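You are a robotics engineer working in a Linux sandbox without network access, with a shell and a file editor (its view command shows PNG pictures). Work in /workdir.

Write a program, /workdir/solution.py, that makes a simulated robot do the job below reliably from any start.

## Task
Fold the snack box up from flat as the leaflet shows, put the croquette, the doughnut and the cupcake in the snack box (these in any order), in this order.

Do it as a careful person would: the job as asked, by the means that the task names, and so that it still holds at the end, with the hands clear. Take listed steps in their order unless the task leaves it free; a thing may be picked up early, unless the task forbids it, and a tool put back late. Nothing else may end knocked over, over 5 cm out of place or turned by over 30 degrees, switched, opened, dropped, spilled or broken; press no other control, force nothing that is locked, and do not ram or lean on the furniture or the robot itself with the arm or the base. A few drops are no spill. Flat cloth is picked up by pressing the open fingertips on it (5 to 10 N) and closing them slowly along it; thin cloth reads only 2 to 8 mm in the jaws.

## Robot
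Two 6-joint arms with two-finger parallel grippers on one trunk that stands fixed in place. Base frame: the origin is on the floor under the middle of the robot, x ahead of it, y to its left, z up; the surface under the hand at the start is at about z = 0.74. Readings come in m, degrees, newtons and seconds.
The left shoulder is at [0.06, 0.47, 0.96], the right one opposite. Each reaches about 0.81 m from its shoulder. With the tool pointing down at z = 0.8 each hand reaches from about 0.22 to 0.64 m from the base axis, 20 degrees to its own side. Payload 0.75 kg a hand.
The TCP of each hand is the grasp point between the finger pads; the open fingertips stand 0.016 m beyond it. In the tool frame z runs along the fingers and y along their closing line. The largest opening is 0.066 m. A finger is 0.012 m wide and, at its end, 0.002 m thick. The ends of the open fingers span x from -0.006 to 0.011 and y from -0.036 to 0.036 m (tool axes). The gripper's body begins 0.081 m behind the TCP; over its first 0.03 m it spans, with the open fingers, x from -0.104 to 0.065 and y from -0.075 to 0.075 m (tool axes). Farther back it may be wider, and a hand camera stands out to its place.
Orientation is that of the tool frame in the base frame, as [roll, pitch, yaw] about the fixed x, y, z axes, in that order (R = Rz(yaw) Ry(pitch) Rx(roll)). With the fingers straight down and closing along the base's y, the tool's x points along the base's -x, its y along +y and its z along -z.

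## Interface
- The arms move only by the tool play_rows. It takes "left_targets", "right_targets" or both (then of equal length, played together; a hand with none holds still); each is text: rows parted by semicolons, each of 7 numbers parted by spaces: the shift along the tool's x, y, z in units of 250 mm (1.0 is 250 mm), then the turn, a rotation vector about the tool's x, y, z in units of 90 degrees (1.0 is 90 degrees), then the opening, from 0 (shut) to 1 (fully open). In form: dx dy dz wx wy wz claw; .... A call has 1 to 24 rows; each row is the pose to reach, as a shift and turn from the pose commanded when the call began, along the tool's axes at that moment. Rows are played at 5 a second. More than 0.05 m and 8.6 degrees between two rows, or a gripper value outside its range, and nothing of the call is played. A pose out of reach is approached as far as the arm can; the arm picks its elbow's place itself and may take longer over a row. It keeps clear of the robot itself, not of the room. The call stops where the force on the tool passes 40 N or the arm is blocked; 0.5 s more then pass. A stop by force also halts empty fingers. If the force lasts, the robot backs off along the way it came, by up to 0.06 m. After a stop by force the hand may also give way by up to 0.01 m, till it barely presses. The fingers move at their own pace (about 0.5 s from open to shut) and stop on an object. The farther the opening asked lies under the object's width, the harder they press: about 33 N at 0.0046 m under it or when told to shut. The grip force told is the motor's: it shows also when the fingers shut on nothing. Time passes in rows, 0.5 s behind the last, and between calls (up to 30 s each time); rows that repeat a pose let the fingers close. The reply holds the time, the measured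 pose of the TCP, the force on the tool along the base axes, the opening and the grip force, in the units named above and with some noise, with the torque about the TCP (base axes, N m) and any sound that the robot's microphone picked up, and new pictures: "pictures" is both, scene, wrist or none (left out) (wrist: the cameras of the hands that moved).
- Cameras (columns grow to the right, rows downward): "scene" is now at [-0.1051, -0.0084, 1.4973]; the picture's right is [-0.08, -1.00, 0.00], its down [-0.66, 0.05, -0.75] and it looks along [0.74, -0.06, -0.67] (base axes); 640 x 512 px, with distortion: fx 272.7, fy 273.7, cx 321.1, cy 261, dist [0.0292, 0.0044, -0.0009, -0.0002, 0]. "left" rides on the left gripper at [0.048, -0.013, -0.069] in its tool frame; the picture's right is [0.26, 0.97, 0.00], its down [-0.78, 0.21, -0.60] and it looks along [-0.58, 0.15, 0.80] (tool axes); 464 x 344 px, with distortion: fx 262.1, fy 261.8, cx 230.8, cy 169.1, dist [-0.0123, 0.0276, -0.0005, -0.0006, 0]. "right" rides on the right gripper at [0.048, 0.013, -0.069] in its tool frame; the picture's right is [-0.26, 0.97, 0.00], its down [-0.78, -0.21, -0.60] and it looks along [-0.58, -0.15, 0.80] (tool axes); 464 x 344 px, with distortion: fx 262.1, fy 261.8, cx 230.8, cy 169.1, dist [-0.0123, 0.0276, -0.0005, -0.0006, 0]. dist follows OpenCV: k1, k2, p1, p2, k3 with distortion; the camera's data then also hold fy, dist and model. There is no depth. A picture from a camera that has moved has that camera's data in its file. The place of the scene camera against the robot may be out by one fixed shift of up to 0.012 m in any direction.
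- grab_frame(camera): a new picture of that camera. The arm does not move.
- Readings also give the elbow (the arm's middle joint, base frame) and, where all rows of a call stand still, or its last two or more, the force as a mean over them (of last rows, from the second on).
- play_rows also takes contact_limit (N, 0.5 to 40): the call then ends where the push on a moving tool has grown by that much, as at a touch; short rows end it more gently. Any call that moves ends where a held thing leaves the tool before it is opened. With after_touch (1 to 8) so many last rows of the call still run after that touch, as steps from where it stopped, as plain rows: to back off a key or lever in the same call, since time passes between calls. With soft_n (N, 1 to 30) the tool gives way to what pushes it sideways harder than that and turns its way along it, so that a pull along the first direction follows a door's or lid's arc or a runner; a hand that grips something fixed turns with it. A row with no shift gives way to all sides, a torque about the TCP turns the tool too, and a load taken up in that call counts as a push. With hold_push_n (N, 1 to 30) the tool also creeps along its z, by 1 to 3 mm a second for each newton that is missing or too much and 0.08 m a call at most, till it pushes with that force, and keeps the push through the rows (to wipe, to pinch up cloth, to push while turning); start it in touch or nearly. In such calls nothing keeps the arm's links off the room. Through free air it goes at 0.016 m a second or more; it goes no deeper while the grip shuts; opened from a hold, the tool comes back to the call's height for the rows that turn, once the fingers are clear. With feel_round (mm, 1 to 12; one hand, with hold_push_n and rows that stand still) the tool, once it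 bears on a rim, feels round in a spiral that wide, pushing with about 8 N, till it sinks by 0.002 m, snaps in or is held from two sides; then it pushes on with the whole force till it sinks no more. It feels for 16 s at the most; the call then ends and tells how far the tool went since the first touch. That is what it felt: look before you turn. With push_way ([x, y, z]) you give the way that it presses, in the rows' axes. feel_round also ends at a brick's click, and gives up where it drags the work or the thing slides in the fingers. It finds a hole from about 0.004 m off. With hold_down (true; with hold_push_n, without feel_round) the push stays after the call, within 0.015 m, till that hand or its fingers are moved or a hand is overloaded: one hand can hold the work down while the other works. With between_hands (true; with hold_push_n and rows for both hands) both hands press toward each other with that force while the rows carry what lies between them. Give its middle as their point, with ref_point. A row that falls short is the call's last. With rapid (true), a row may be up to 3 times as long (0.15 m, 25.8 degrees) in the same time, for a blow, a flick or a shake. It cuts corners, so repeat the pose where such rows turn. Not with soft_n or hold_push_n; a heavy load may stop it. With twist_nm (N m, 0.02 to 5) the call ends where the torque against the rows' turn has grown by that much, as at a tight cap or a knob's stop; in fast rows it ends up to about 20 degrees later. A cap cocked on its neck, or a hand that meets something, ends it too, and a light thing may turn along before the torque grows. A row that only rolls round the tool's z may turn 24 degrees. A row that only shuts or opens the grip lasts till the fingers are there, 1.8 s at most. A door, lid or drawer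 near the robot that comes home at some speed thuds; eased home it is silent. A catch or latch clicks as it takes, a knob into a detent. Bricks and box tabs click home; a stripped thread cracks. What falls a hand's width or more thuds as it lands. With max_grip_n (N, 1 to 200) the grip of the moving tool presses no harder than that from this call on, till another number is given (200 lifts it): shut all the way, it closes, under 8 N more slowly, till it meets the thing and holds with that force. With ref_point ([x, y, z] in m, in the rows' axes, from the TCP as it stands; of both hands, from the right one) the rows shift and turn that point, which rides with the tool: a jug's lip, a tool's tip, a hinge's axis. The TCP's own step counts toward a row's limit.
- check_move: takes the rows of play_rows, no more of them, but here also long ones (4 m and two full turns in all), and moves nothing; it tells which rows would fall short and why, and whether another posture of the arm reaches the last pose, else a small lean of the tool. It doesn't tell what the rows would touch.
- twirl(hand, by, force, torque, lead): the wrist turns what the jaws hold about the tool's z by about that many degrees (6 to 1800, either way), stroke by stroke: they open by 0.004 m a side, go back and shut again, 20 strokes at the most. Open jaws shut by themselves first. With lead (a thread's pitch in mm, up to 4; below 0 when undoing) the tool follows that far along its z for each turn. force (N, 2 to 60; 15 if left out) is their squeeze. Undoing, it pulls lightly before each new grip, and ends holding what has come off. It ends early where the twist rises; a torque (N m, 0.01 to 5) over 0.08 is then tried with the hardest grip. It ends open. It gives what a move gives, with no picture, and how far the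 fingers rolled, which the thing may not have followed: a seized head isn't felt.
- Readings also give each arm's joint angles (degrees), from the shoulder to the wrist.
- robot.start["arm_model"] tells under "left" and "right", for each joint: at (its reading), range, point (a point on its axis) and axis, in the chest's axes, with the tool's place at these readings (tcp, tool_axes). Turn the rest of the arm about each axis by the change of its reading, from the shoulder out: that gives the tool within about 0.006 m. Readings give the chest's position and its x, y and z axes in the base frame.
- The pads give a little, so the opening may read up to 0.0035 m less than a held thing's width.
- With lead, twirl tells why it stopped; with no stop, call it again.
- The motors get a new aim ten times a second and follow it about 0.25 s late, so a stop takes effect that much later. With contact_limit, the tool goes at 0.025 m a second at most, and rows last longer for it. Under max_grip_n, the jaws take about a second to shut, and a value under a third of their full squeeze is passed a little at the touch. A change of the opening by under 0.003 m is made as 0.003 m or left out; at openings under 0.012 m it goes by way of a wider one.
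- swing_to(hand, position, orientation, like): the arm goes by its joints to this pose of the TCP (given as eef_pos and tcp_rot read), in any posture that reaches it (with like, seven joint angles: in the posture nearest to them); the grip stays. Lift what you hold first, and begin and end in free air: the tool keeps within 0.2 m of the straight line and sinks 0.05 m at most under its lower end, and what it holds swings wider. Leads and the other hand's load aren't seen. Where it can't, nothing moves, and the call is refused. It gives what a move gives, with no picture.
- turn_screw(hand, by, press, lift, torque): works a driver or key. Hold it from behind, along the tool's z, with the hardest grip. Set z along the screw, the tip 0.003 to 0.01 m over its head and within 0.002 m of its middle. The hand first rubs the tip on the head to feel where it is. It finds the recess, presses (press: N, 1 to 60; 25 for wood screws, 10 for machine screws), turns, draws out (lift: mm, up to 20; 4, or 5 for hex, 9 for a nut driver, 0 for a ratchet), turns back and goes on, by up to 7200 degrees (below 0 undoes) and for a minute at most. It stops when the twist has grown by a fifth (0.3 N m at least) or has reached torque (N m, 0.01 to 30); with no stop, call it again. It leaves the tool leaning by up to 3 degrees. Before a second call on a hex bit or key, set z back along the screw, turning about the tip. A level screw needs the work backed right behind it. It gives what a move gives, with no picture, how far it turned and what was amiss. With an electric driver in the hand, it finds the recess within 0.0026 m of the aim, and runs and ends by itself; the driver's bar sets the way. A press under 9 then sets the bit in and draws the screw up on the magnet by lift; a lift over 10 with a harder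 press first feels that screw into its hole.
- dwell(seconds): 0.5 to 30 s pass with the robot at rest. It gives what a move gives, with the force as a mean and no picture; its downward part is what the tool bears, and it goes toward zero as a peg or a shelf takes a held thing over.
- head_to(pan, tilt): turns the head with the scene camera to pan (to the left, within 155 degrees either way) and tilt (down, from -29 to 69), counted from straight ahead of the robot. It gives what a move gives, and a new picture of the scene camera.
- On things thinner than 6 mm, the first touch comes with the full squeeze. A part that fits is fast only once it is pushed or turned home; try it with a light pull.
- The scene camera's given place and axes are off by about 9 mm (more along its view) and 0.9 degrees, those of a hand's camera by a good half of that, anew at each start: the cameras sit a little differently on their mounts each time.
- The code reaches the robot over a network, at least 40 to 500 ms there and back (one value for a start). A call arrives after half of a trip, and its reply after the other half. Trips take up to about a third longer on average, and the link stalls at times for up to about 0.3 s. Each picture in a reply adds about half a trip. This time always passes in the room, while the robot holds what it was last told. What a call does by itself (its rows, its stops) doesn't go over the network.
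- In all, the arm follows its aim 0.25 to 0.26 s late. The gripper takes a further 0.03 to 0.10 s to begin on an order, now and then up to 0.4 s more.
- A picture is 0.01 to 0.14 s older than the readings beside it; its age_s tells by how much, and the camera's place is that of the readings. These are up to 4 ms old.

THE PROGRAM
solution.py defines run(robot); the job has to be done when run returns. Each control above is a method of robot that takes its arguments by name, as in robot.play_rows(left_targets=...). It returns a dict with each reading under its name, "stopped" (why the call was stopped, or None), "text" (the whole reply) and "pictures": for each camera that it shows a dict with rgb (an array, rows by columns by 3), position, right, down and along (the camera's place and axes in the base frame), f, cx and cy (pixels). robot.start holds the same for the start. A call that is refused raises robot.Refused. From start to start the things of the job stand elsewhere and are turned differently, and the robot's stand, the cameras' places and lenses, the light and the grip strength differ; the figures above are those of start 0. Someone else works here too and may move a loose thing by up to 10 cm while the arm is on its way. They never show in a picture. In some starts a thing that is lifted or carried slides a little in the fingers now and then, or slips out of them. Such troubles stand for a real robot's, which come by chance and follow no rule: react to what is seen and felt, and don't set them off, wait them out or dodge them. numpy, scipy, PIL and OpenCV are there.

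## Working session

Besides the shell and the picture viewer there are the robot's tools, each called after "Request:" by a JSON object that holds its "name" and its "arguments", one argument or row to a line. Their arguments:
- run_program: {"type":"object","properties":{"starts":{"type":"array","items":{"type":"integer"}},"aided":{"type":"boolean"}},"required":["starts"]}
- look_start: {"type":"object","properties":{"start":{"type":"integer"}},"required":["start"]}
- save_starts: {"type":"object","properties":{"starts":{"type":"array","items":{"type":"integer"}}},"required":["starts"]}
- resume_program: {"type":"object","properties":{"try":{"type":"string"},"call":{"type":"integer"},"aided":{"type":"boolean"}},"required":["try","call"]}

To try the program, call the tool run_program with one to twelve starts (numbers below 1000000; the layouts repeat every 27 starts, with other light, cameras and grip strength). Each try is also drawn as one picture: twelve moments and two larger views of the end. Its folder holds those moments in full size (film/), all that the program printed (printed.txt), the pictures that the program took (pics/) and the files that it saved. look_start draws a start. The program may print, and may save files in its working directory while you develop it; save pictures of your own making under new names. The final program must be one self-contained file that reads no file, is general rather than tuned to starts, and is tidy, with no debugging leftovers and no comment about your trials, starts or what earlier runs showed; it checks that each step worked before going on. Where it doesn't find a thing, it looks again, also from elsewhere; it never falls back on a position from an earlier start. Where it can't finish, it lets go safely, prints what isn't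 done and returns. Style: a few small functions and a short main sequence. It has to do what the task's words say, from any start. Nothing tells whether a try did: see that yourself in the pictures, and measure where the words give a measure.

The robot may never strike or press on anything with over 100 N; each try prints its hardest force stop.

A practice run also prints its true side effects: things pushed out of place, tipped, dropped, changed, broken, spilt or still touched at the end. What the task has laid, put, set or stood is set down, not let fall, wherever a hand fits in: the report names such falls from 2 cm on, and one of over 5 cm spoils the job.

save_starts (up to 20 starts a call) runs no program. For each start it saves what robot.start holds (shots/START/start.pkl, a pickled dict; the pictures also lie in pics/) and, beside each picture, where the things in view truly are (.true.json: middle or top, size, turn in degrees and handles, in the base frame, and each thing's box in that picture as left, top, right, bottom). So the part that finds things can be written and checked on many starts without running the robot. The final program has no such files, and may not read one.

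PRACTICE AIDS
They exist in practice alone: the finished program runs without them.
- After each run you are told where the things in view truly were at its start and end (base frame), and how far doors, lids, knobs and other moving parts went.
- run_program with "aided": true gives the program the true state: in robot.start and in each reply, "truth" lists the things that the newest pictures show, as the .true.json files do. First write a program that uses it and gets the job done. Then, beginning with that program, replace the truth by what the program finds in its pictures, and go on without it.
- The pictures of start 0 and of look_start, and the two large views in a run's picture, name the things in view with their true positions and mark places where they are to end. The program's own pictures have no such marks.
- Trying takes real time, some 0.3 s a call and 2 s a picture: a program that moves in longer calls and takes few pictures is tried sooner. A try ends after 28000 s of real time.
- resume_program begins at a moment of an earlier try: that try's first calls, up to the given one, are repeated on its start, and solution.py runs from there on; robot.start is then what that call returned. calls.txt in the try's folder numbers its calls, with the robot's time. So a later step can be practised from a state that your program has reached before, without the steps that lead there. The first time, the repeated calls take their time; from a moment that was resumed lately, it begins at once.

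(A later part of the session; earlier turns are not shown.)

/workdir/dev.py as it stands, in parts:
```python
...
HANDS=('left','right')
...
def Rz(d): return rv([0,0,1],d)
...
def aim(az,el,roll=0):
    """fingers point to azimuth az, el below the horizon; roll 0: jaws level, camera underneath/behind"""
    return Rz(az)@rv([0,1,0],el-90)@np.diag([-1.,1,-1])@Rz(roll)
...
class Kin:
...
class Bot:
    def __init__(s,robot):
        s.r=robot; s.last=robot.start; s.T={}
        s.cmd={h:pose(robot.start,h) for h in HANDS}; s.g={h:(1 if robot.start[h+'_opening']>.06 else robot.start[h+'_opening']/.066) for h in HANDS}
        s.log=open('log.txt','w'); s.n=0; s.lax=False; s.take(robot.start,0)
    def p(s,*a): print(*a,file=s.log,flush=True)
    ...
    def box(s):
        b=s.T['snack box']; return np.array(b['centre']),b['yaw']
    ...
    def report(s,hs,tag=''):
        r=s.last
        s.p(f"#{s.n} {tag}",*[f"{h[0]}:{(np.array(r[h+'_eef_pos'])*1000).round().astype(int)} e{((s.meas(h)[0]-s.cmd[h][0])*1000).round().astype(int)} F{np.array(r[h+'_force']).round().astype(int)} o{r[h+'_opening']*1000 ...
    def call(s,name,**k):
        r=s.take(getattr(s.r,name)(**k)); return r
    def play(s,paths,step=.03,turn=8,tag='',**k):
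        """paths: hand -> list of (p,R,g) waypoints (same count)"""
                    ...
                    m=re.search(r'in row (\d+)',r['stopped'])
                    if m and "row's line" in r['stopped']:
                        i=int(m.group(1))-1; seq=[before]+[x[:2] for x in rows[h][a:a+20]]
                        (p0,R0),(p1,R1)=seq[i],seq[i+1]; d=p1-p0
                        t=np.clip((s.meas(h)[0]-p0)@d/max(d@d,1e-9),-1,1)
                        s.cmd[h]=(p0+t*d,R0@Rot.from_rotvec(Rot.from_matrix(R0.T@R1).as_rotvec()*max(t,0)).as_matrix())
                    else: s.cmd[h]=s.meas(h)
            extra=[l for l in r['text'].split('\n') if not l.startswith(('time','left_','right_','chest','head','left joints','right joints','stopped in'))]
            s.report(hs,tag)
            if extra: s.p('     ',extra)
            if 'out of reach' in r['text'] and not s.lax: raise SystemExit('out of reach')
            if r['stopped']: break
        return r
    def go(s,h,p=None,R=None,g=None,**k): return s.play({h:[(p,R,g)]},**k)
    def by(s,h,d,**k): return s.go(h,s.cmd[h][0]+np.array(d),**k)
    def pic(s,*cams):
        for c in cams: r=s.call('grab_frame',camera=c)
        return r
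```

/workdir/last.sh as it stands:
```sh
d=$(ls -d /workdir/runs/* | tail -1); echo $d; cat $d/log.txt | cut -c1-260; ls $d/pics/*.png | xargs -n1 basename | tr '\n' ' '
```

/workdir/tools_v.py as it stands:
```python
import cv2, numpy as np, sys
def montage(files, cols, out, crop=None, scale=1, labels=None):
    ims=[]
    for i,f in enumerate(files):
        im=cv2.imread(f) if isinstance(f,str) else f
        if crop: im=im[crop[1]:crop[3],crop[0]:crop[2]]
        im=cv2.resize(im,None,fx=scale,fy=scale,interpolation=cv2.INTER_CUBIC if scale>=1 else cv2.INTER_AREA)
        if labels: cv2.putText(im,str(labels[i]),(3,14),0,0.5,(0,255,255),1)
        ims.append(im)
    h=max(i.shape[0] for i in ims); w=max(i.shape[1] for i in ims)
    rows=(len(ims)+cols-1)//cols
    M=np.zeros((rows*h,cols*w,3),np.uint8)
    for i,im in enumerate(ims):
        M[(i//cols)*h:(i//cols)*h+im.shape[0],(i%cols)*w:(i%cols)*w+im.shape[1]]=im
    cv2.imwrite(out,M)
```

View /workdir/v/b.png

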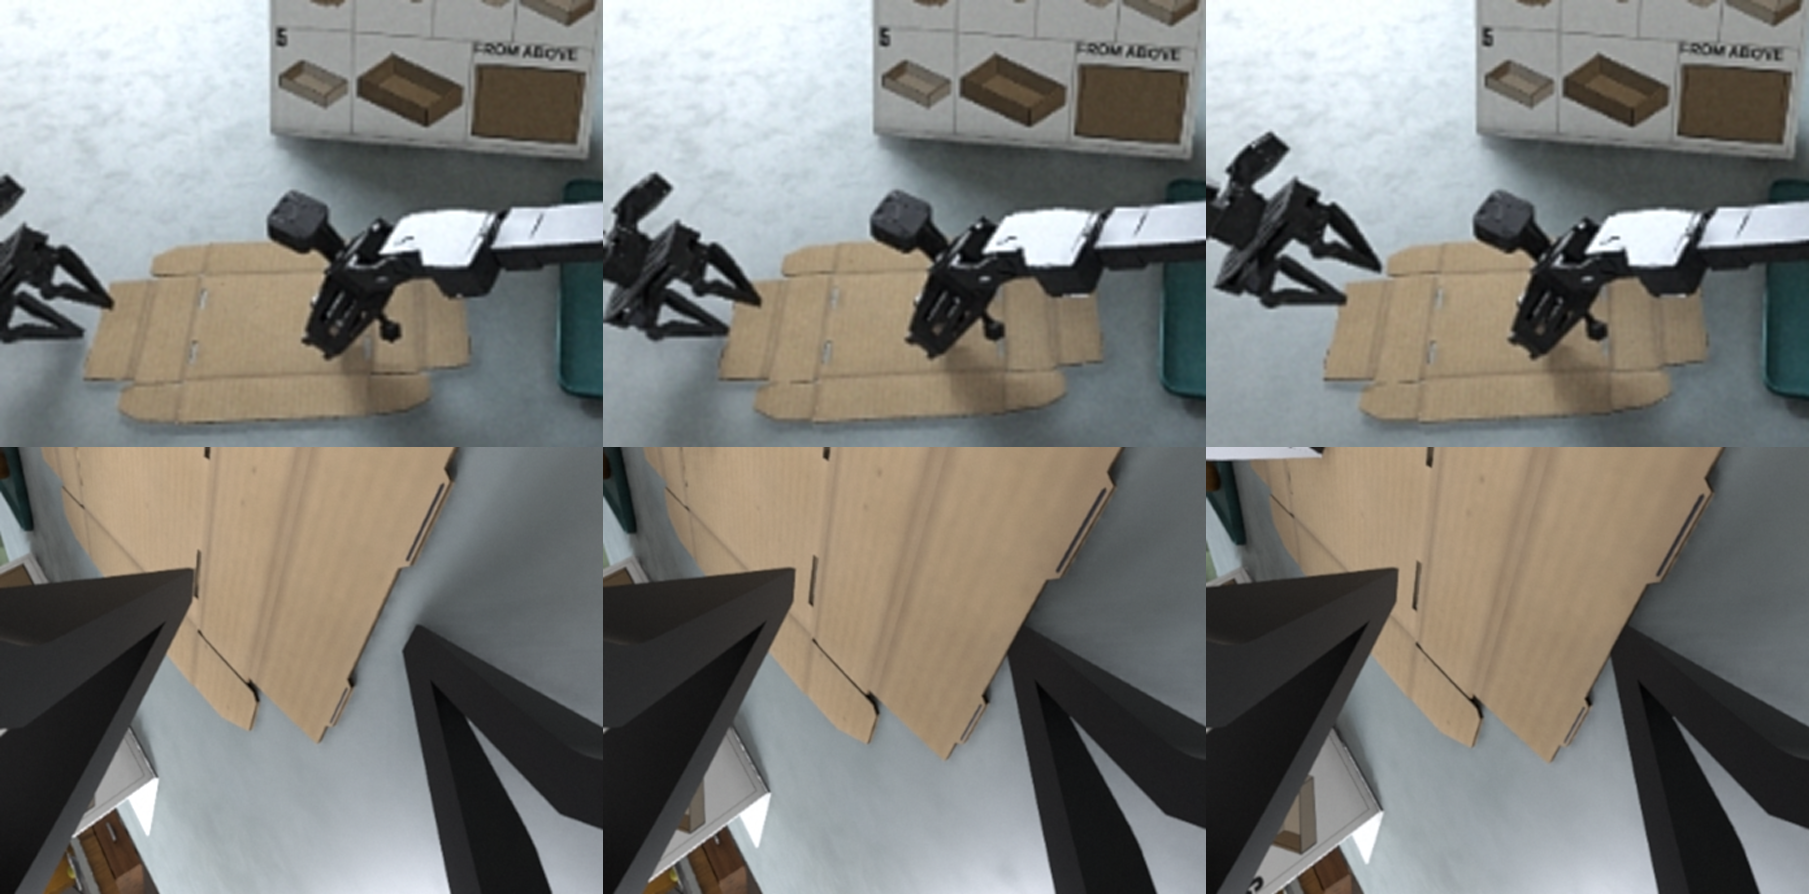

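```bash
cd /workdir; sed -i 's/s.report(hs,tag)/s.report(HANDS if s.both else hs,tag)/; s/s.lax=False;/s.lax=False; s.both=True;/' dev.py; cat > solution.py <<'E'
import sys; sys.path.insert(0,'/workdir')
from dev import *
def tip(R,side,g): return R@np.array([0.002,side*(g*0.033+0.001),0.016])
def run(robot):
    b=Bot(robot)
    b.play({'left':[([.35,.38,.95],aim(-50,70),1)],'right':[([.33,-.15,.95],aim(60,60),0)]})
    b.pic('scene')
    c,yaw=b.box(); B=Rz(yaw)
    W=lambda x,y,z: c+B@np.array([x,y,z])/1000-[0,0,.001]
    R=aim(60,60)
    b.go('right',W(40,0,30)-tip(R,0,0),R)
    b.by('right',[0,0,-.045],contact_limit=5,tag='touch')
    b.play({'right':[(None,None,None)]*8},hold_push_n=12,hold_down=True,push_way=list(R.T@[0,0,-1]),tag='hold')
    R=aim(yaw,45,-90); side=1 if R[2,1]<0 else -1
    b.go('left',W(-230,0,100)-tip(R,side,1),R)
    b.go('left',W(-230,0,25)-tip(R,side,1),R)
    b.by('left',[0,0,-.04],contact_limit=4,tag='touch')
    for i in range(6):
        b.by('left',B@[.008,0,0],tag='slide')
    b.pic('left','scene')
    for i in range(8):
        b.by('left',B@[.004,0,.008],tag='lift')
    b.pic('left','scene')
E
```

```text
(no output)
```

Request:
{"name": "run_program", "arguments": {
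  "starts": [6],
  "aided": true
}}

```text
start 6: the program ran to its end; ended at 36 s after 26 calls; force stops 0; side effects: snack box is still touched; picture: runs/007_start6/film.png
truly, at the start (base frame, m): snack box middle [0.392, 0.104, 0.741], turned -93.0 degrees; croquette middle [0.49, -0.304, 0.759], turned -103.0 degrees; snack box inside top [0.396, 0.104, 0.743], turned -93.0 degrees; doughnut middle [0.407, -0.285, 0.756], turned -103.0 degrees; cupcake middle [0.321, -0.265, 0.763], turned -103.0 degrees; cake tray middle [0.407, -0.285, 0.746], turned -103.0 degrees; snack box right front ear middle [0.295, -0.015, 0.741], turned to 0.0 degrees (shut 90.0, open 0.0); snack box front wall middle [0.301, 0.109, 0.741], turned to 0.0 degrees (shut 90.0, open 0.0); snack box right outer wall middle [0.384, -0.018, 0.741], turned to 0.0 degrees (shut 90.0, open 0.0); snack box right wall top middle [0.383, -0.046, 0.741], turned to 0.0 degrees (shut 90.0, open 0.0); snack box right inner wall middle [0.381, -0.073, 0.741], turned to 0.0 degrees (shut 90.0, open 0.0); snack box right back ear middle [0.473, -0.025, 0.741], turned to 0.0 degrees (shut 90.0, open 0.0); snack box left front ear middle [0.31, 0.233, 0.741], turned to 0.0 degrees (shut 90.0, open 0.0); snack box back wall middle [0.482, 0.098, 0.741], turned to 0.0 degrees (shut 90.0, open 0.0); snack box left outer wall middle [0.399, 0.226, 0.741], turned to 0.0 degrees (shut 90.0, open 0.0); snack box left wall top middle [0.401, 0.254, 0.741], turned to 0.0 degrees (shut 90.0, open 0.0)
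truly, at the end (base frame, m): snack box middle [0.399, 0.097, 0.741], turned -94.0 degrees; croquette middle [0.49, -0.304, 0.759], turned -103.0 degrees; snack box inside top [0.403, 0.097, 0.743], turned -94.0 degrees; doughnut middle [0.407, -0.285, 0.756], turned -103.0 degrees; cupcake middle [0.321, -0.265, 0.763], turned -103.0 degrees; snack box right outer wall middle [0.391, -0.025, 0.742], turned to 0.2 degrees (shut 90.0, open 0.0); snack box left wall top middle [0.409, 0.247, 0.742], turned to -1.5 degrees (shut 90.0, open 0.0); snack box left inner wall middle [0.411, 0.273, 0.747], turned to 14.0 degrees (shut 90.0, open 0.0); snack box left outer wall middle [0.407, 0.22, 0.742], turned to 0.2 degrees (shut 90.0, open 0.0); snack box front wall middle [0.309, 0.103, 0.742], turned to 0.2 degrees (shut 90.0, open 0.0); snack box back wall middle [0.49, 0.092, 0.742], turned to 0.2 degrees (shut 90.0, open 0.0); snack box right wall top middle [0.39, -0.052, 0.742], turned to 0.0 degrees (shut 90.0, open 0.0); snack box left front ear middle [0.318, 0.227, 0.742], turned to 0.5 degrees (shut 90.0, open 0.0); snack box right front ear middle [0.302, -0.021, 0.742], turned to 0.2 degrees (shut 90.0, open 0.0); snack box right back ear middle [0.48, -0.032, 0.742], turned to 0.2 degrees (shut 90.0, open 0.0); snack box left back ear middle [0.496, 0.216, 0.742], turned to 0.5 degrees (shut 90.0, open 0.0)
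truly, parts that move: snack box right front ear turns from 90 (shut) to 0 (open) degrees: 0 at the start, 0 to 0.2 on the way, 0.2 at the end; snack box front wall turns from 90 (shut) to 0 (open) degrees: 0 at the start, 0 to 0.2 on the way, 0.2 at the end; snack box right outer wall turns from 90 (shut) to 0 (open) degrees: 0 at the start, 0 to 0.3 on the way, 0.2 at the end; snack box right wall top turns from 90 (shut) to 0 (open) degrees: 0 at the start, 0 to 0 on the way, 0 at the end; snack box right inner wall turns from 90 (shut) to 0 (open) degrees: 0 at the start, 0 to 0 on the way, -0 at the end; snack box right back ear turns from 90 (shut) to 0 (open) degrees: 0 at the start, 0 to 0.2 on the way, 0.2 at the end; snack box left front ear turns from 90 (shut) to 0 (open) degrees: 0 at the start, 0 to 0.5 on the way, 0.5 at the end; snack box back wall turns from 90 (shut) to 0 (open) degrees: 0 at the start, 0 to 0.2 on the way, 0.2 at the end
```

```bash
cd /workdir; ./last.sh
```

```text
/workdir/runs/007_start6
#1  l:[349 377 950] e[-1 -3  0] F[ 1 -1  1] o66 r:[ 334 -151  954] e[ 4 -1  4] F[1 0 2] o0 | box[0.392, 0.104, 0.741] y-93 t0  
#3  l:[349 377 950] e[-1 -3  0] F[1 0 0] o66 r:[389  52 782] e[ 3 -6 -3] F[-3 -4  0] o0 | box[0.392, 0.104, 0.741] y-93 t0  
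#4 touch l:[349 377 950] e[-1 -3  0] F[-1  0  0] o66 r:[391  55 760] e[ 4 -4  0] F[0 2 2] o0 | box[0.393, 0.106, 0.741] y-93 t0  stopped in row 2 (right hand): touch
#5 hold l:[349 378 949] e[-1 -2 -1] F[0 0 0] o66 r:[394  60 759] e[ 7  1 -1] F[-4 -8 13] o0 | box[0.396, 0.111, 0.741] y-93 t0  
#6  l:[400 315 876] e[-5 -5  1] F[-2  0  0] o66 r:[394  60 759] e[ 8  2 -1] F[-3 -6 12] o0 | box[0.396, 0.112, 0.741] y-93 t0  
#7  l:[406 314 804] e[ 1 -6  4] F[0 0 1] o66 r:[394  60 759] e[ 8  2 -1] F[-4 -6 12] o0 | box[0.397, 0.112, 0.741] y-93 t0  
#8 touch l:[404 316 773] e[-2 -5  0] F[-1  0  4] o65 r:[395  60 759] e[ 8  2 -1] F[-3 -7 13] o0 | box[0.397, 0.112, 0.741] y-93 t0  stopped in row 2 (left hand): touch
#9 slide l:[404 315 773] e[-1  2  0] F[-3  6  6] o66 r:[395  60 759] e[ 8  2 -1] F[-4 -6 12] o0 | box[0.397, 0.112, 0.741] y-93 t0  
#10 slide l:[403 300 774] e[-2 -5  1] F[-1  3  0] o66 r:[395  61 759] e[ 8  2 -1] F[-3 -6 12] o0 | box[0.397, 0.112, 0.741] y-93 t0  
#11 slide l:[406 300 773] e[1 3 0] F[0 5 4] o66 r:[395  61 759] e[ 8  2 -1] F[-3 -6 12] o0 | box[0.397, 0.112, 0.741] y-93 t0  
#12 slide l:[408 299 774] e[ 5 10  0] F[-1 10  7] o66 r:[395  61 759] e[ 8  2 -1] F[-5 -7 13] o0 | box[0.397, 0.112, 0.741] y-93 t0  
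#13 slide l:[410 299 774] e[ 7 18  0] F[-4 14  9] o66 r:[395  60 759] e[ 8  2 -1] F[-4 -8 13] o0 | box[0.397, 0.112, 0.741] y-94 t0  
#14 slide l:[413 296 774] e[10 23  0] F[-2 16  7] o66 r:[396  60 759] e[ 9  2 -1] F[-4 -8 12] o0 | box[0.398, 0.11, 0.741] y-94 t0  
#17 lift l:[414 294 774] e[11 25 -7] F[ 2 14 -2] o66 r:[396  60 759] e[10  1 -1] F[ -4 -10  15] o0 | box[0.398, 0.107, 0.741] y-94 t0 lo1 
#18 lift l:[412 284 783] e[10 19 -6] F[ 1 11 -2] o66 r:[398  58 759] e[11  0  0] F[-1 -4 10] o0 | box[0.399, 0.099, 0.741] y-94 t0 lt5 li5 
#19 lift l:[413 280 792] e[10 19 -6] F[ 2 12  0] o66 r:[399  58 759] e[12  0  0] F[-2 -6 11] o0 | box[0.399, 0.097, 0.741] y-94 t0 lt10 li10 
#20 lift l:[413 275 801] e[11 18 -5] F[ 0 12  2] o66 r:[399  58 759] e[12  0 -1] F[-3 -6 13] o0 | box[0.399, 0.097, 0.741] y-94 t0 lt14 li17 
#21 lift l:[412 266 812] e[10 13 -2] F[2 6 3] o66 r:[399  58 759] e[12  0 -1] F[-3 -6 13] o0 | box[0.399, 0.097, 0.741] y-94 t0 lt15 li35 
#22 lift l:[399 245 817] e[-3 -4 -4] F[ 0  0 -3] o66 r:[399  59 759] e[12  0 -1] F[-2 -6 12] o0 | box[0.399, 0.097, 0.741] y-94 t0 lt-2 li14 
#23 lift l:[398 243 824] e[-3 -2 -6] F[-1  0 -3] o66 r:[399  59 759] e[12  0 -1] F[-3 -7 14] o0 | box[0.399, 0.097, 0.741] y-94 t0 lt-2 li14 
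#24 lift l:[398 240 832] e[-3 -1 -6] F[-1  1 -2] o66 r:[399  59 759] e[12  0 -1] F[-2 -6 14] o0 | box[0.399, 0.097, 0.741] y-94 t0 lt-2 li14 
000_left.png 000_right.png 000_scene.png 002_scene.png 018_left.png 019_scene.png 029_left.png 030_scene.png 
```

```bash
cd /workdir
cat > solution.py <<'E'
import sys; sys.path.insert(0,'/workdir')
from dev import *
def tip(R,side,g): return R@np.array([0.002,side*(g*0.033+0.001),0.016])
def run(robot):
    b=Bot(robot)
    b.play({'left':[([.40,.12,.93],aim(-90,45),1)],'right':[([.37,-.08,1.0],aim(90,90),1)]},pictures='wrist')
    b.go('right',None,aim(0,90)); b.pic('left')
    b.go('right',None,None,0); b.pic('left')
    b.go('right',None,aim(90,90)); b.pic('left')
    b.play({'left':[([.35,.38,.95],aim(-50,70),1)],'right':[([.33,-.15,.95],aim(60,60),0)]})
    b.pic('scene')
    c,yaw=b.box(); B=Rz(yaw)
    W=lambda x,y,z: c+B@np.array([x,y,z])/1000-[0,0,.001]
    R=aim(75,55)
    b.go('right',W(70,10,30)-tip(R,0,0),R)
    b.by('right',[0,0,-.045],contact_limit=5,tag='touch')
    b.play({'right':[(None,None,None)]*8},hold_push_n=12,hold_down=True,push_way=list(R.T@[0,0,-1]),tag='hold')
    b.both=False
    c,yaw=b.box(); B=Rz(yaw)
    R=aim(yaw+90,75,-90); side=1 if R[2,1]<0 else -1
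    b.go('left',W(-70,-130,100)-tip(R,side,1),R)
    b.go('left',W(-70,-130,25)-tip(R,side,1),R)
    b.by('left',[0,0,-.04],contact_limit=4,tag='touch')
    b.by('left',B@[0,.027,0],tag='slide')
    b.pic('left','scene')
    prev=0
    for th in range(8,130,8):
        f=lambda t: np.array([0,-.048*np.cos(np.radians(t)),.048*np.sin(np.radians(t))])
        b.by('left',B@(f(th)-f(prev)),tag=f'arc{th}'); prev=th
        if th in (48,88): b.pic('left','scene')
    b.by('left',B@[0,-.02,.05])
    b.call('dwell',seconds=10); b.report(HANDS)
    b.pic('left','scene')
E
```

```text
(no output)
```

Request:
{"name": "run_program", "arguments": {
  "starts": [6],
  "aided": true
}}

```text
start 6: the program ran to its end; ended at 68 s after 42 calls; force stops 0; side effects: snack box is still touched; picture: runs/008_start6/film.png
truly, at the start (base frame, m): snack box middle [0.392, 0.104, 0.741], turned -93.0 degrees; croquette middle [0.49, -0.304, 0.759], turned -103.0 degrees; snack box inside top [0.396, 0.104, 0.743], turned -93.0 degrees; doughnut middle [0.407, -0.285, 0.756], turned -103.0 degrees; cupcake middle [0.321, -0.265, 0.763], turned -103.0 degrees; cake tray middle [0.407, -0.285, 0.746], turned -103.0 degrees; snack box right front ear middle [0.295, -0.015, 0.741], turned to 0.0 degrees (shut 90.0, open 0.0); snack box front wall middle [0.301, 0.109, 0.741], turned to 0.0 degrees (shut 90.0, open 0.0); snack box right outer wall middle [0.384, -0.018, 0.741], turned to 0.0 degrees (shut 90.0, open 0.0); snack box right wall top middle [0.383, -0.046, 0.741], turned to 0.0 degrees (shut 90.0, open 0.0); snack box right inner wall middle [0.381, -0.073, 0.741], turned to 0.0 degrees (shut 90.0, open 0.0); snack box right back ear middle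 [0.473, -0.025, 0.741], turned to 0.0 degrees (shut 90.0, open 0.0); snack box left front ear middle [0.31, 0.233, 0.741], turned to 0.0 degrees (shut 90.0, open 0.0); snack box back wall middle [0.482, 0.098, 0.741], turned to 0.0 degrees (shut 90.0, open 0.0); snack box left outer wall middle [0.399, 0.226, 0.741], turned to 0.0 degrees (shut 90.0, open 0.0); snack box left wall top middle [0.401, 0.254, 0.741], turned to 0.0 degrees (shut 90.0, open 0.0)
truly, at the end (base frame, m): snack box middle [0.402, 0.114, 0.741], turned -95.0 degrees; croquette middle [0.49, -0.304, 0.759], turned -103.0 degrees; snack box inside top [0.406, 0.113, 0.743], turned -95.0 degrees; doughnut middle [0.407, -0.285, 0.756], turned -103.0 degrees; cupcake middle [0.321, -0.265, 0.763], turned -103.0 degrees; snack box right outer wall middle [0.39, -0.008, 0.742], turned to 0.1 degrees (shut 90.0, open 0.0); snack box right wall top middle [0.388, -0.035, 0.742], turned to -0.0 degrees (shut 90.0, open 0.0); snack box right back ear middle [0.479, -0.018, 0.742], turned to 0.0 degrees (shut 90.0, open 0.0); snack box right inner wall middle [0.385, -0.062, 0.742], turned to -0.0 degrees (shut 90.0, open 0.0); snack box right front ear middle [0.301, -0.002, 0.742], turned to 0.0 degrees (shut 90.0, open 0.0); snack box back wall middle [0.492, 0.105, 0.742], turned to 0.1 degrees (shut 90.0, open 0.0); snack box left outer wall middle [0.413, 0.236, 0.742], turned to 0.1 degrees (shut 90.0, open 0.0); snack box front wall middle [0.311, 0.122, 0.742], turned to 0.2 degrees (shut 90.0, open 0.0); snack box left wall top middle [0.416, 0.263, 0.742], turned to -0.0 degrees (shut 90.0, open 0.0); snack box left front ear middle [0.324, 0.246, 0.742], turned to 0.1 degrees (shut 90.0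, open 0.0); snack box left inner wall middle [0.418, 0.29, 0.742], turned to -0.0 degrees (shut 90.0, open 0.0)
truly, parts that move: snack box right front ear turns from 90 (shut) to 0 (open) degrees: 0 at the start, 0 to 0.1 on the way, 0 at the end; snack box front wall turns from 90 (shut) to 0 (open) degrees: 0 at the start, 0 to 0.3 on the way, 0.2 at the end; snack box right outer wall turns from 90 (shut) to 0 (open) degrees: 0 at the start, 0 to 0.1 on the way, 0.1 at the end; snack box right wall top turns from 90 (shut) to 0 (open) degrees: 0 at the start, 0 to 0 on the way, -0 at the end; snack box right inner wall turns from 90 (shut) to 0 (open) degrees: 0 at the start, 0 to 0 on the way, -0 at the end; snack box right back ear turns from 90 (shut) to 0 (open) degrees: 0 at the start, 0 to 0 on the way, 0 at the end; snack box left front ear turns from 90 (shut) to 0 (open) degrees: 0 at the start, 0 to 0.1 on the way, 0.1 at the end; snack box back wall turns from 90 (shut) to 0 (open) degrees: 0 at the start, 0 to 0.1 on the way, 0.1 at the end
```

```bash
cd /workdir; ./last.sh
```

```text
/workdir/runs/008_start6
#1  l:[398 118 934] e[-2 -2  4] F[-2  0  1] o66 r:[370 -83 999] e[ 0 -3 -1] F[-3 -4 -2] o66 | box[0.392, 0.104, 0.741] y-93 t0  
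#2  l:[397 118 933] e[-3 -2  3] F[-1  0  1] o66 r:[371 -82 998] e[ 1 -2 -2] F[-1 -2 -1] o66 | box[0.392, 0.104, 0.741] y-93 t0  
#4  l:[397 118 933] e[-3 -2  3] F[-2  0  0] o66 r:[372 -81 999] e[ 2 -1 -1] F[0 1 1] o0 | box[0.392, 0.104, 0.741] y-93 t0  
#6  l:[398 118 933] e[-2 -2  3] F[-1  1  1] o66 r:[372 -81 999] e[ 2 -1 -1] F[0 1 1] o0 | box[0.392, 0.104, 0.741] y-93 t0  
#8  l:[349 378 948] e[-1 -2 -2] F[ 2 -1  0] o66 r:[ 330 -149  947] e[ 0  1 -3] F[2 2 0] o0 | box[0.392, 0.104, 0.741] y-93 t0  
#10  l:[349 378 948] e[-1 -2 -2] F[ 2  0 -1] o66 r:[398  20 783] e[ 2 -7 -1] F[-3 -3  1] o0 | box[0.392, 0.104, 0.741] y-93 t0  
#11 touch l:[348 378 948] e[-2 -2 -2] F[0 0 0] o66 r:[400  22 760] e[ 3 -4  0] F[1 1 2] o0 | box[0.393, 0.106, 0.741] y-93 t0  stopped in row 2 (right hand): touch
#12 hold l:[348 378 948] e[-2 -2 -2] F[ 0 -1  0] o66 r:[403  27 760] e[7 1 0] F[-5 -7 12] o0 | box[0.396, 0.111, 0.741] y-93 t0  
#13  l:[299 190 864] e[0 2 0] F[-1  2  0] o66 | box[0.397, 0.111, 0.741] y-93 t0  
#14  l:[302 184 796] e[ 4 -4  6] F[ 2 -1  1] o66 | box[0.397, 0.111, 0.741] y-93 t0  
#15 touch l:[301 185 764] e[ 3 -3  0] F[2 0 2] o66 | box[0.397, 0.112, 0.741] y-93 t0  stopped in row 2 (left hand): touch
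#16 slide l:[318 185 764] e[-8 -2  0] F[-7  4  6] o66 | box[0.4, 0.112, 0.741] y-95 t0  
#19 arc8 l:[320 186 765] e[-6  0 -6] F[-2  1 -2] o66 | box[0.401, 0.113, 0.741] y-95 t0  
#20 arc16 l:[322 188 770] e[-5  1 -8] F[-1  1 -2] o66 | box[0.401, 0.113, 0.741] y-95 t0  
#21 arc24 l:[324 188 776] e[-6  1 -8] F[-2  0 -2] o66 | box[0.401, 0.113, 0.741] y-95 t0  
#22 arc32 l:[328 188 782] e[-5  1 -8] F[ 0  1 -2] o66 | box[0.401, 0.113, 0.741] y-95 t0  
#23 arc40 l:[331 186 787] e[-5  0 -8] F[-1  0 -3] o66 | box[0.401, 0.113, 0.741] y-95 t0  
#24 arc48 l:[336 187 792] e[-6  1 -8] F[ 0  0 -3] o66 | box[0.401, 0.113, 0.741] y-95 t0  
#27 arc56 l:[341 186 796] e[-6  1 -8] F[-1  0 -3] o66 | box[0.401, 0.113, 0.741] y-95 t0  
#28 arc64 l:[347 186 800] e[-6  0 -8] F[ 0  0 -2] o66 | box[0.401, 0.113, 0.741] y-95 t0  
#29 arc72 l:[354 185 804] e[-4  0 -6] F[-1  1 -1] o66 | box[0.401, 0.113, 0.741] y-95 t0  
#30 arc80 l:[360 184 808] e[-5 -1 -4] F[-1  1 -1] o66 | box[0.402, 0.113, 0.741] y-95 t0  
#31 arc88 l:[368 182 812] e[-4 -2  0] F[-2  2  0] o66 | box[0.402, 0.113, 0.741] y-95 t0  
#34 arc96 l:[375 183 812] e[-4 -1  0] F[-2  2  1] o66 | box[0.402, 0.113, 0.741] y-95 t0  
#35 arc104 l:[381 181 811] e[-4 -2  0] F[-3  2  0] o66 | box[0.402, 0.113, 0.741] y-95 t0  
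#36 arc112 l:[387 181 809] e[-5 -2  0] F[-3  2  0] o66 | box[0.402, 0.113, 0.741] y-95 t0  
#37 arc120 l:[393 181 806] e[-4 -2  0] F[-3  2  1] o66 | box[0.402, 0.113, 0.741] y-95 t0  
#38 arc128 l:[399 180 802] e[-4 -3  0] F[-3  1  1] o66 | box[0.402, 0.114, 0.741] y-95 t0  
#39  l:[385 183 845] e[ 2 -1 -7] F[ 3 -2 -1] o66 | box[0.402, 0.114, 0.741] y-95 t0  
#40  l:[384 184 846] e[ 1  0 -6] F[ 1 -2 -1] o66 r:[406  30 760] e[9 4 0] F[-2 -3 12] o0 | box[0.402, 0.114, 0.741] y-95 t0  
000_left.png 000_right.png 000_scene.png 001_left.png 001_right.png 004_left.png 006_left.png 009_left.png 011_scene.png 022_left.png 023_scene.png 031_left.png 032_scene.png 039_left.png 040_scene.png 050_left.png 051_scene.png 
```

```bash
cd /workdir; python3 -c "
from tools_v import *
d='runs/008_start6/pics/'
S=lambda n: cv2.resize(cv2.imread(d+f'{n}_scene.png')[190:345,170:380],(464,344),interpolation=cv2.INTER_CUBIC)
G=lambda im: (255*(im/255.)**.6).astype(np.uint8)
montage([G(cv2.imread(d+f'{n}_left.png')[::-1,::-1]) for n in ['001','004','006','009','022']]+[S('023')],3,'v/b.png',scale=1.3)
"
```

```text
(no output)
```

View /workdir/v/b.png

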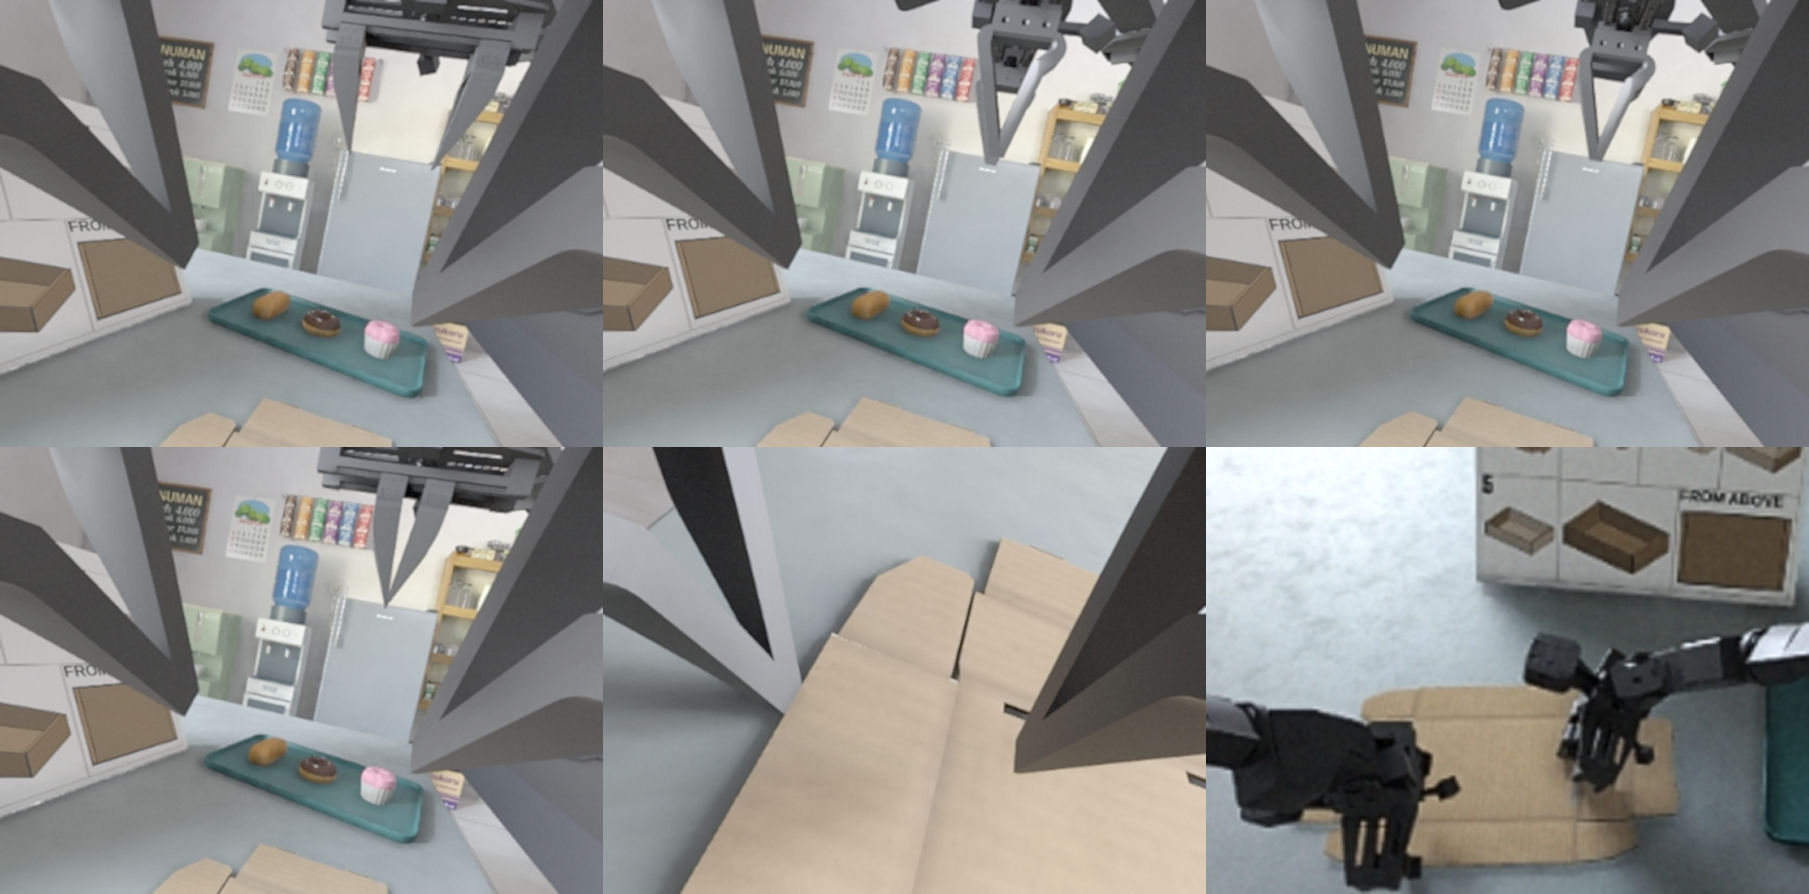

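```bash
cd /workdir; cat >> tools_v.py <<'E'
def project(pic,P):
    P=np.asarray(P,float)-np.array(pic['position']); z=P@np.array(pic['along'])
    x=P@np.array(pic['right'])/z; y=P@np.array(pic['down'])/z
    k1,k2,p1,p2,k3=pic['dist']; r=x*x+y*y; s=1+r*(k1+r*(k2+r*k3))
    u=pic['f']*(x*s+2*p1*x*y+p2*(r+2*x*x))+pic['cx']; v=pic['fy']*(y*s+p1*(r+2*y*y)+2*p2*x*y)+pic['cy']
    return np.where(z>0,u,-1e3),np.where(z>0,v,-1e3)
def topview(pic,x0=.05,x1=.9,y0=-.6,y1=.6,res=.003,z=.741):
    X,Y=np.meshgrid(np.arange(x1,x0,-res),np.arange(y1,y0,-res),indexing='ij')
    u,v=project(pic,np.dstack([X,Y,np.full_like(X,z)]))
    return cv2.remap(np.ascontiguousarray(pic['rgb'][...,::-1]),u.astype('f4'),v.astype('f4'),cv2.INTER_LINEAR)
E
python3 - <<'E'
from tools_v import *
import pickle
ims=[]
for i in range(27):
    d=pickle.load(open(f'shots/{i}/start.pkl','rb'))
    im=topview(d['pictures']['scene'],x0=.1,x1=.85,y0=-.55,y1=.55,res=.003)
    for x in (.2,.4,.6): cv2.line(im,(0,int((.85-x)/.003)),(400,int((.85-x)/.003)),(0,0,255),1)
    cv2.line(im,(183,0),(183,300),(0,0,255),1)
    ims.append(im)
montage(ims,5,'v/a.png',labels=range(27))
E
```

```text
(no output)
```

View /workdir/v/a.png

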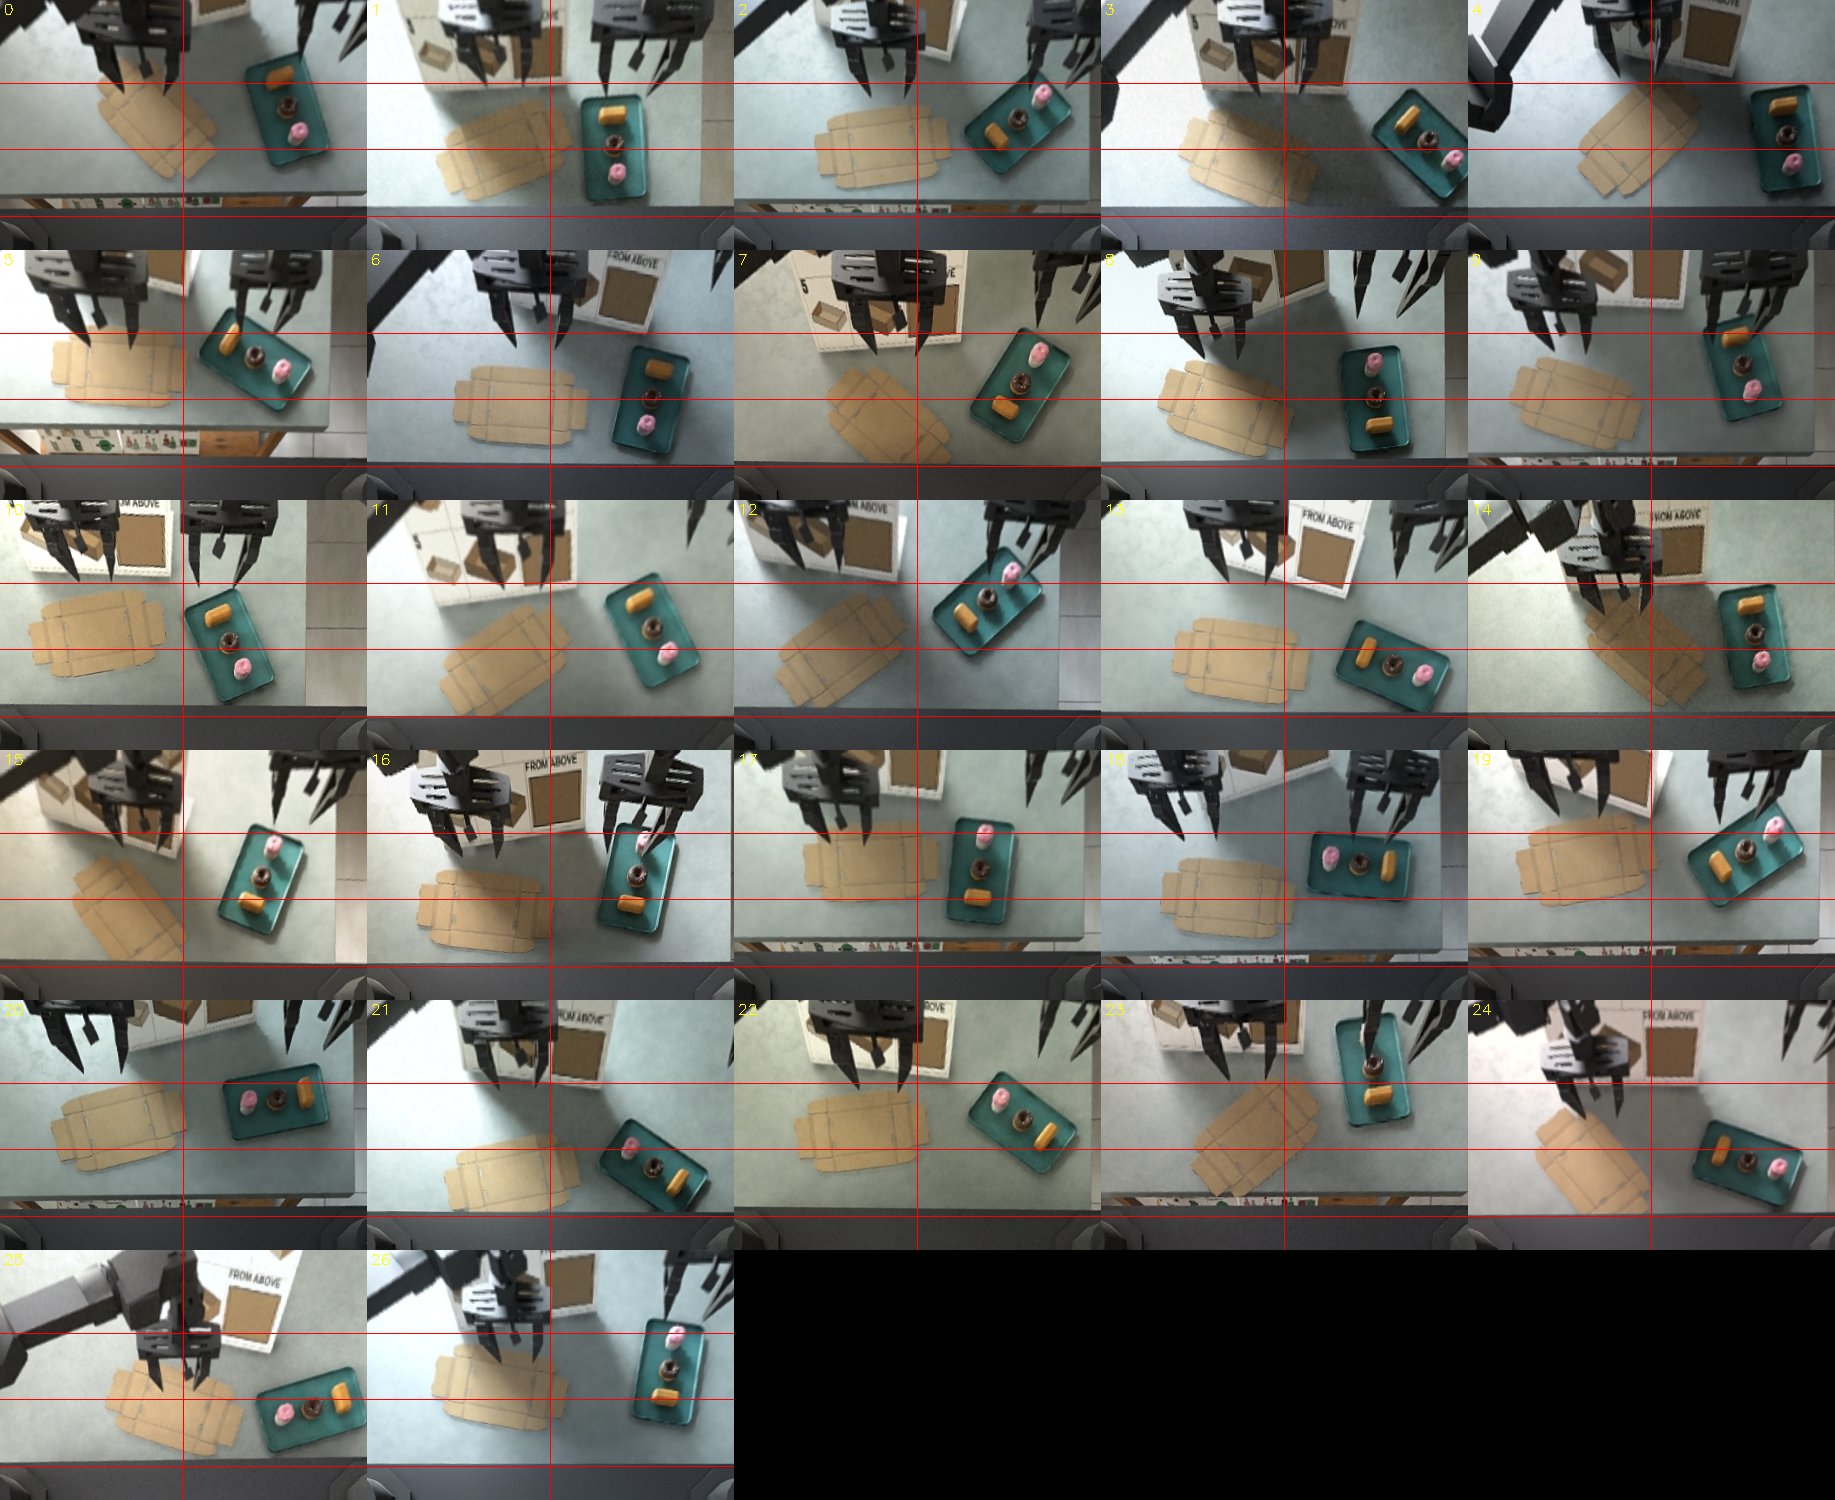

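```bash
cd /workdir
cat >> dev.py <<'E'
def tip(R,side=0,g=0): return R@np.array([0.002,side*(g*0.033+0.001),0.016])
def low(R): return 1 if R[2,1]<0 else -1
def boxframe(b,near=None):
    c,yaw=b.box()
    if near is not None: yaw=near+(yaw-near+90)%180-90
    B=Rz(yaw); c=np.array([c[0],c[1],.74])
    return (lambda x,y,z: c+B@np.array([x,y,z])/1000),B,yaw
def hold(b,h,n=12,rows=8):
    b.by(h,[0,0,-.045],contact_limit=5,tag='touch')
    b.play({h:[(None,None,None)]*rows},hold_push_n=n,hold_down=True,push_way=list(b.cmd[h][1].T@[0,0,-1]),tag='hold')
E
cat > solution.py <<'E'
import sys; sys.path.insert(0,'/workdir')
from dev import *
def run(robot):
    b=Bot(robot); b.both=False
    b.play({'left':[([.35,.38,.95],aim(-50,70),1)],'right':[([.33,-.2,.95],aim(60,60),0)]})
    b.pic('scene')
    W,B,yaw=boxframe(b,-90)
    R=aim(-90,90)
    b.go('left',W(0,0,30)-tip(R),R)
    b.by('left',[0,0,-.045],contact_limit=5,tag='touch')
    b.play({'left':[(None,None,None)]*4},hold_push_n=8,tag='press')
    z=b.cmd['left'][0][2]
    b.go('left',[.35,.07,z],aim(-90-yaw,90),hold_push_n=8,turn=6,tag='drag')
    b.by('left',[0,0.0,.05]); b.go('left',[.35,.3,.9],aim(-80,70))
    b.pic('scene')
    W,B,yaw=boxframe(b,0)
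    R=aim(70,55)
    b.go('right',W(0,-45,30)-tip(R),R); hold(b,'right')
    W,B,yaw=boxframe(b,0)
    R=aim(yaw-90,70,-90); side=low(R)
    b.go('left',W(0,130,25)-tip(R,side,1),R)
    b.by('left',[0,0,-.04],contact_limit=4,tag='touch')
    b.by('left',B@[0,-.032,0],tag='slide')
    b.pic('left','scene')
    prev=0
    for th in range(10,140,10):
        f=lambda t: np.array([0,.048*np.cos(np.radians(t)),.048*np.sin(np.radians(t))])
        b.by('left',B@(f(th)-f(prev)),tag=f'arc{th}'); prev=th
        if th in (50,90): b.pic('left','scene')
    b.by('left',B@[0,.02,.05])
    b.call('dwell',seconds=10); b.report(HANDS)
    b.pic('left','scene')
E
```

```text
(no output)
```

Request:
{"name": "run_program", "arguments": {
  "starts": [6],
  "aided": true
}}

```text
start 6: the program ran to its end; ended at 65 s after 38 calls; force stops 0; side effects: snack box is still touched; picture: runs/009_start6/film.png
truly, at the start (base frame, m): snack box middle [0.392, 0.104, 0.741], turned -93.0 degrees; croquette middle [0.49, -0.304, 0.759], turned -103.0 degrees; snack box inside top [0.396, 0.104, 0.743], turned -93.0 degrees; doughnut middle [0.407, -0.285, 0.756], turned -103.0 degrees; cupcake middle [0.321, -0.265, 0.763], turned -103.0 degrees; cake tray middle [0.407, -0.285, 0.746], turned -103.0 degrees; snack box right front ear middle [0.295, -0.015, 0.741], turned to 0.0 degrees (shut 90.0, open 0.0); snack box front wall middle [0.301, 0.109, 0.741], turned to 0.0 degrees (shut 90.0, open 0.0); snack box right outer wall middle [0.384, -0.018, 0.741], turned to 0.0 degrees (shut 90.0, open 0.0); snack box right wall top middle [0.383, -0.046, 0.741], turned to 0.0 degrees (shut 90.0, open 0.0); snack box right inner wall middle [0.381, -0.073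, 0.741], turned to 0.0 degrees (shut 90.0, open 0.0); snack box right back ear middle [0.473, -0.025, 0.741], turned to 0.0 degrees (shut 90.0, open 0.0); snack box left front ear middle [0.31, 0.233, 0.741], turned to 0.0 degrees (shut 90.0, open 0.0); snack box back wall middle [0.482, 0.098, 0.741], turned to 0.0 degrees (shut 90.0, open 0.0); snack box left outer wall middle [0.399, 0.226, 0.741], turned to 0.0 degrees (shut 90.0, open 0.0); snack box left wall top middle [0.401, 0.254, 0.741], turned to 0.0 degrees (shut 90.0, open 0.0)
truly, at the end (base frame, m): snack box middle [0.328, 0.11, 0.741], turned -86.0 degrees; croquette middle [0.49, -0.304, 0.759], turned -103.0 degrees; snack box inside top [0.332, 0.111, 0.743], turned -86.0 degrees; doughnut middle [0.407, -0.285, 0.756], turned -103.0 degrees; cupcake middle [0.321, -0.265, 0.763], turned -103.0 degrees; snack box front wall middle [0.237, 0.104, 0.742], turned to 0.3 degrees (shut 90.0, open 0.0); snack box right outer wall middle [0.337, -0.012, 0.742], turned to 0.4 degrees (shut 90.0, open 0.0); snack box right front ear middle [0.248, -0.02, 0.742], turned to 0.0 degrees (shut 90.0, open 0.0); snack box back wall middle [0.418, 0.117, 0.742], turned to 0.4 degrees (shut 90.0, open 0.0); snack box left outer wall middle [0.318, 0.233, 0.742], turned to 0.0 degrees (shut 90.0, open 0.0); snack box left front ear middle [0.229, 0.228, 0.742], turned to 0.0 degrees (shut 90.0, open 0.0); snack box right wall top middle [0.339, -0.039, 0.742], turned to -0.0 degrees (shut 90.0, open 0.0); snack box left wall top middle [0.316, 0.26, 0.742], turned to -0.0 degrees (shut 90.0, open 0.0); snack box right back ear middle [0.426, -0.007, 0.742], turned to 0.1 degrees (shut 90.0, open 0.0); snack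 box right inner wall middle [0.341, -0.066, 0.742], turned to -0.0 degrees (shut 90.0, open 0.0); snack box left back ear middle [0.407, 0.241, 0.742], turned to 0.1 degrees (shut 90.0, open 0.0)
truly, parts that move: snack box right front ear turns from 90 (shut) to 0 (open) degrees: 0 at the start, 0 to 0 on the way, 0 at the end; snack box front wall turns from 90 (shut) to 0 (open) degrees: 0 at the start, 0 to 0.3 on the way, 0.3 at the end; snack box right outer wall turns from 90 (shut) to 0 (open) degrees: 0 at the start, 0 to 0.5 on the way, 0.4 at the end; snack box right wall top turns from 90 (shut) to 0 (open) degrees: 0 at the start, 0 to 0 on the way, -0 at the end; snack box right inner wall turns from 90 (shut) to 0 (open) degrees: 0 at the start, 0 to 0 on the way, -0 at the end; snack box right back ear turns from 90 (shut) to 0 (open) degrees: 0 at the start, 0 to 0.1 on the way, 0.1 at the end; snack box left front ear turns from 90 (shut) to 0 (open) degrees: 0 at the start, 0 to 0 on the way, 0 at the end; snack box back wall turns from 90 (shut) to 0 (open) degrees: 0 at the start, 0 to 1.9 on the way, 0.4 at the end
```

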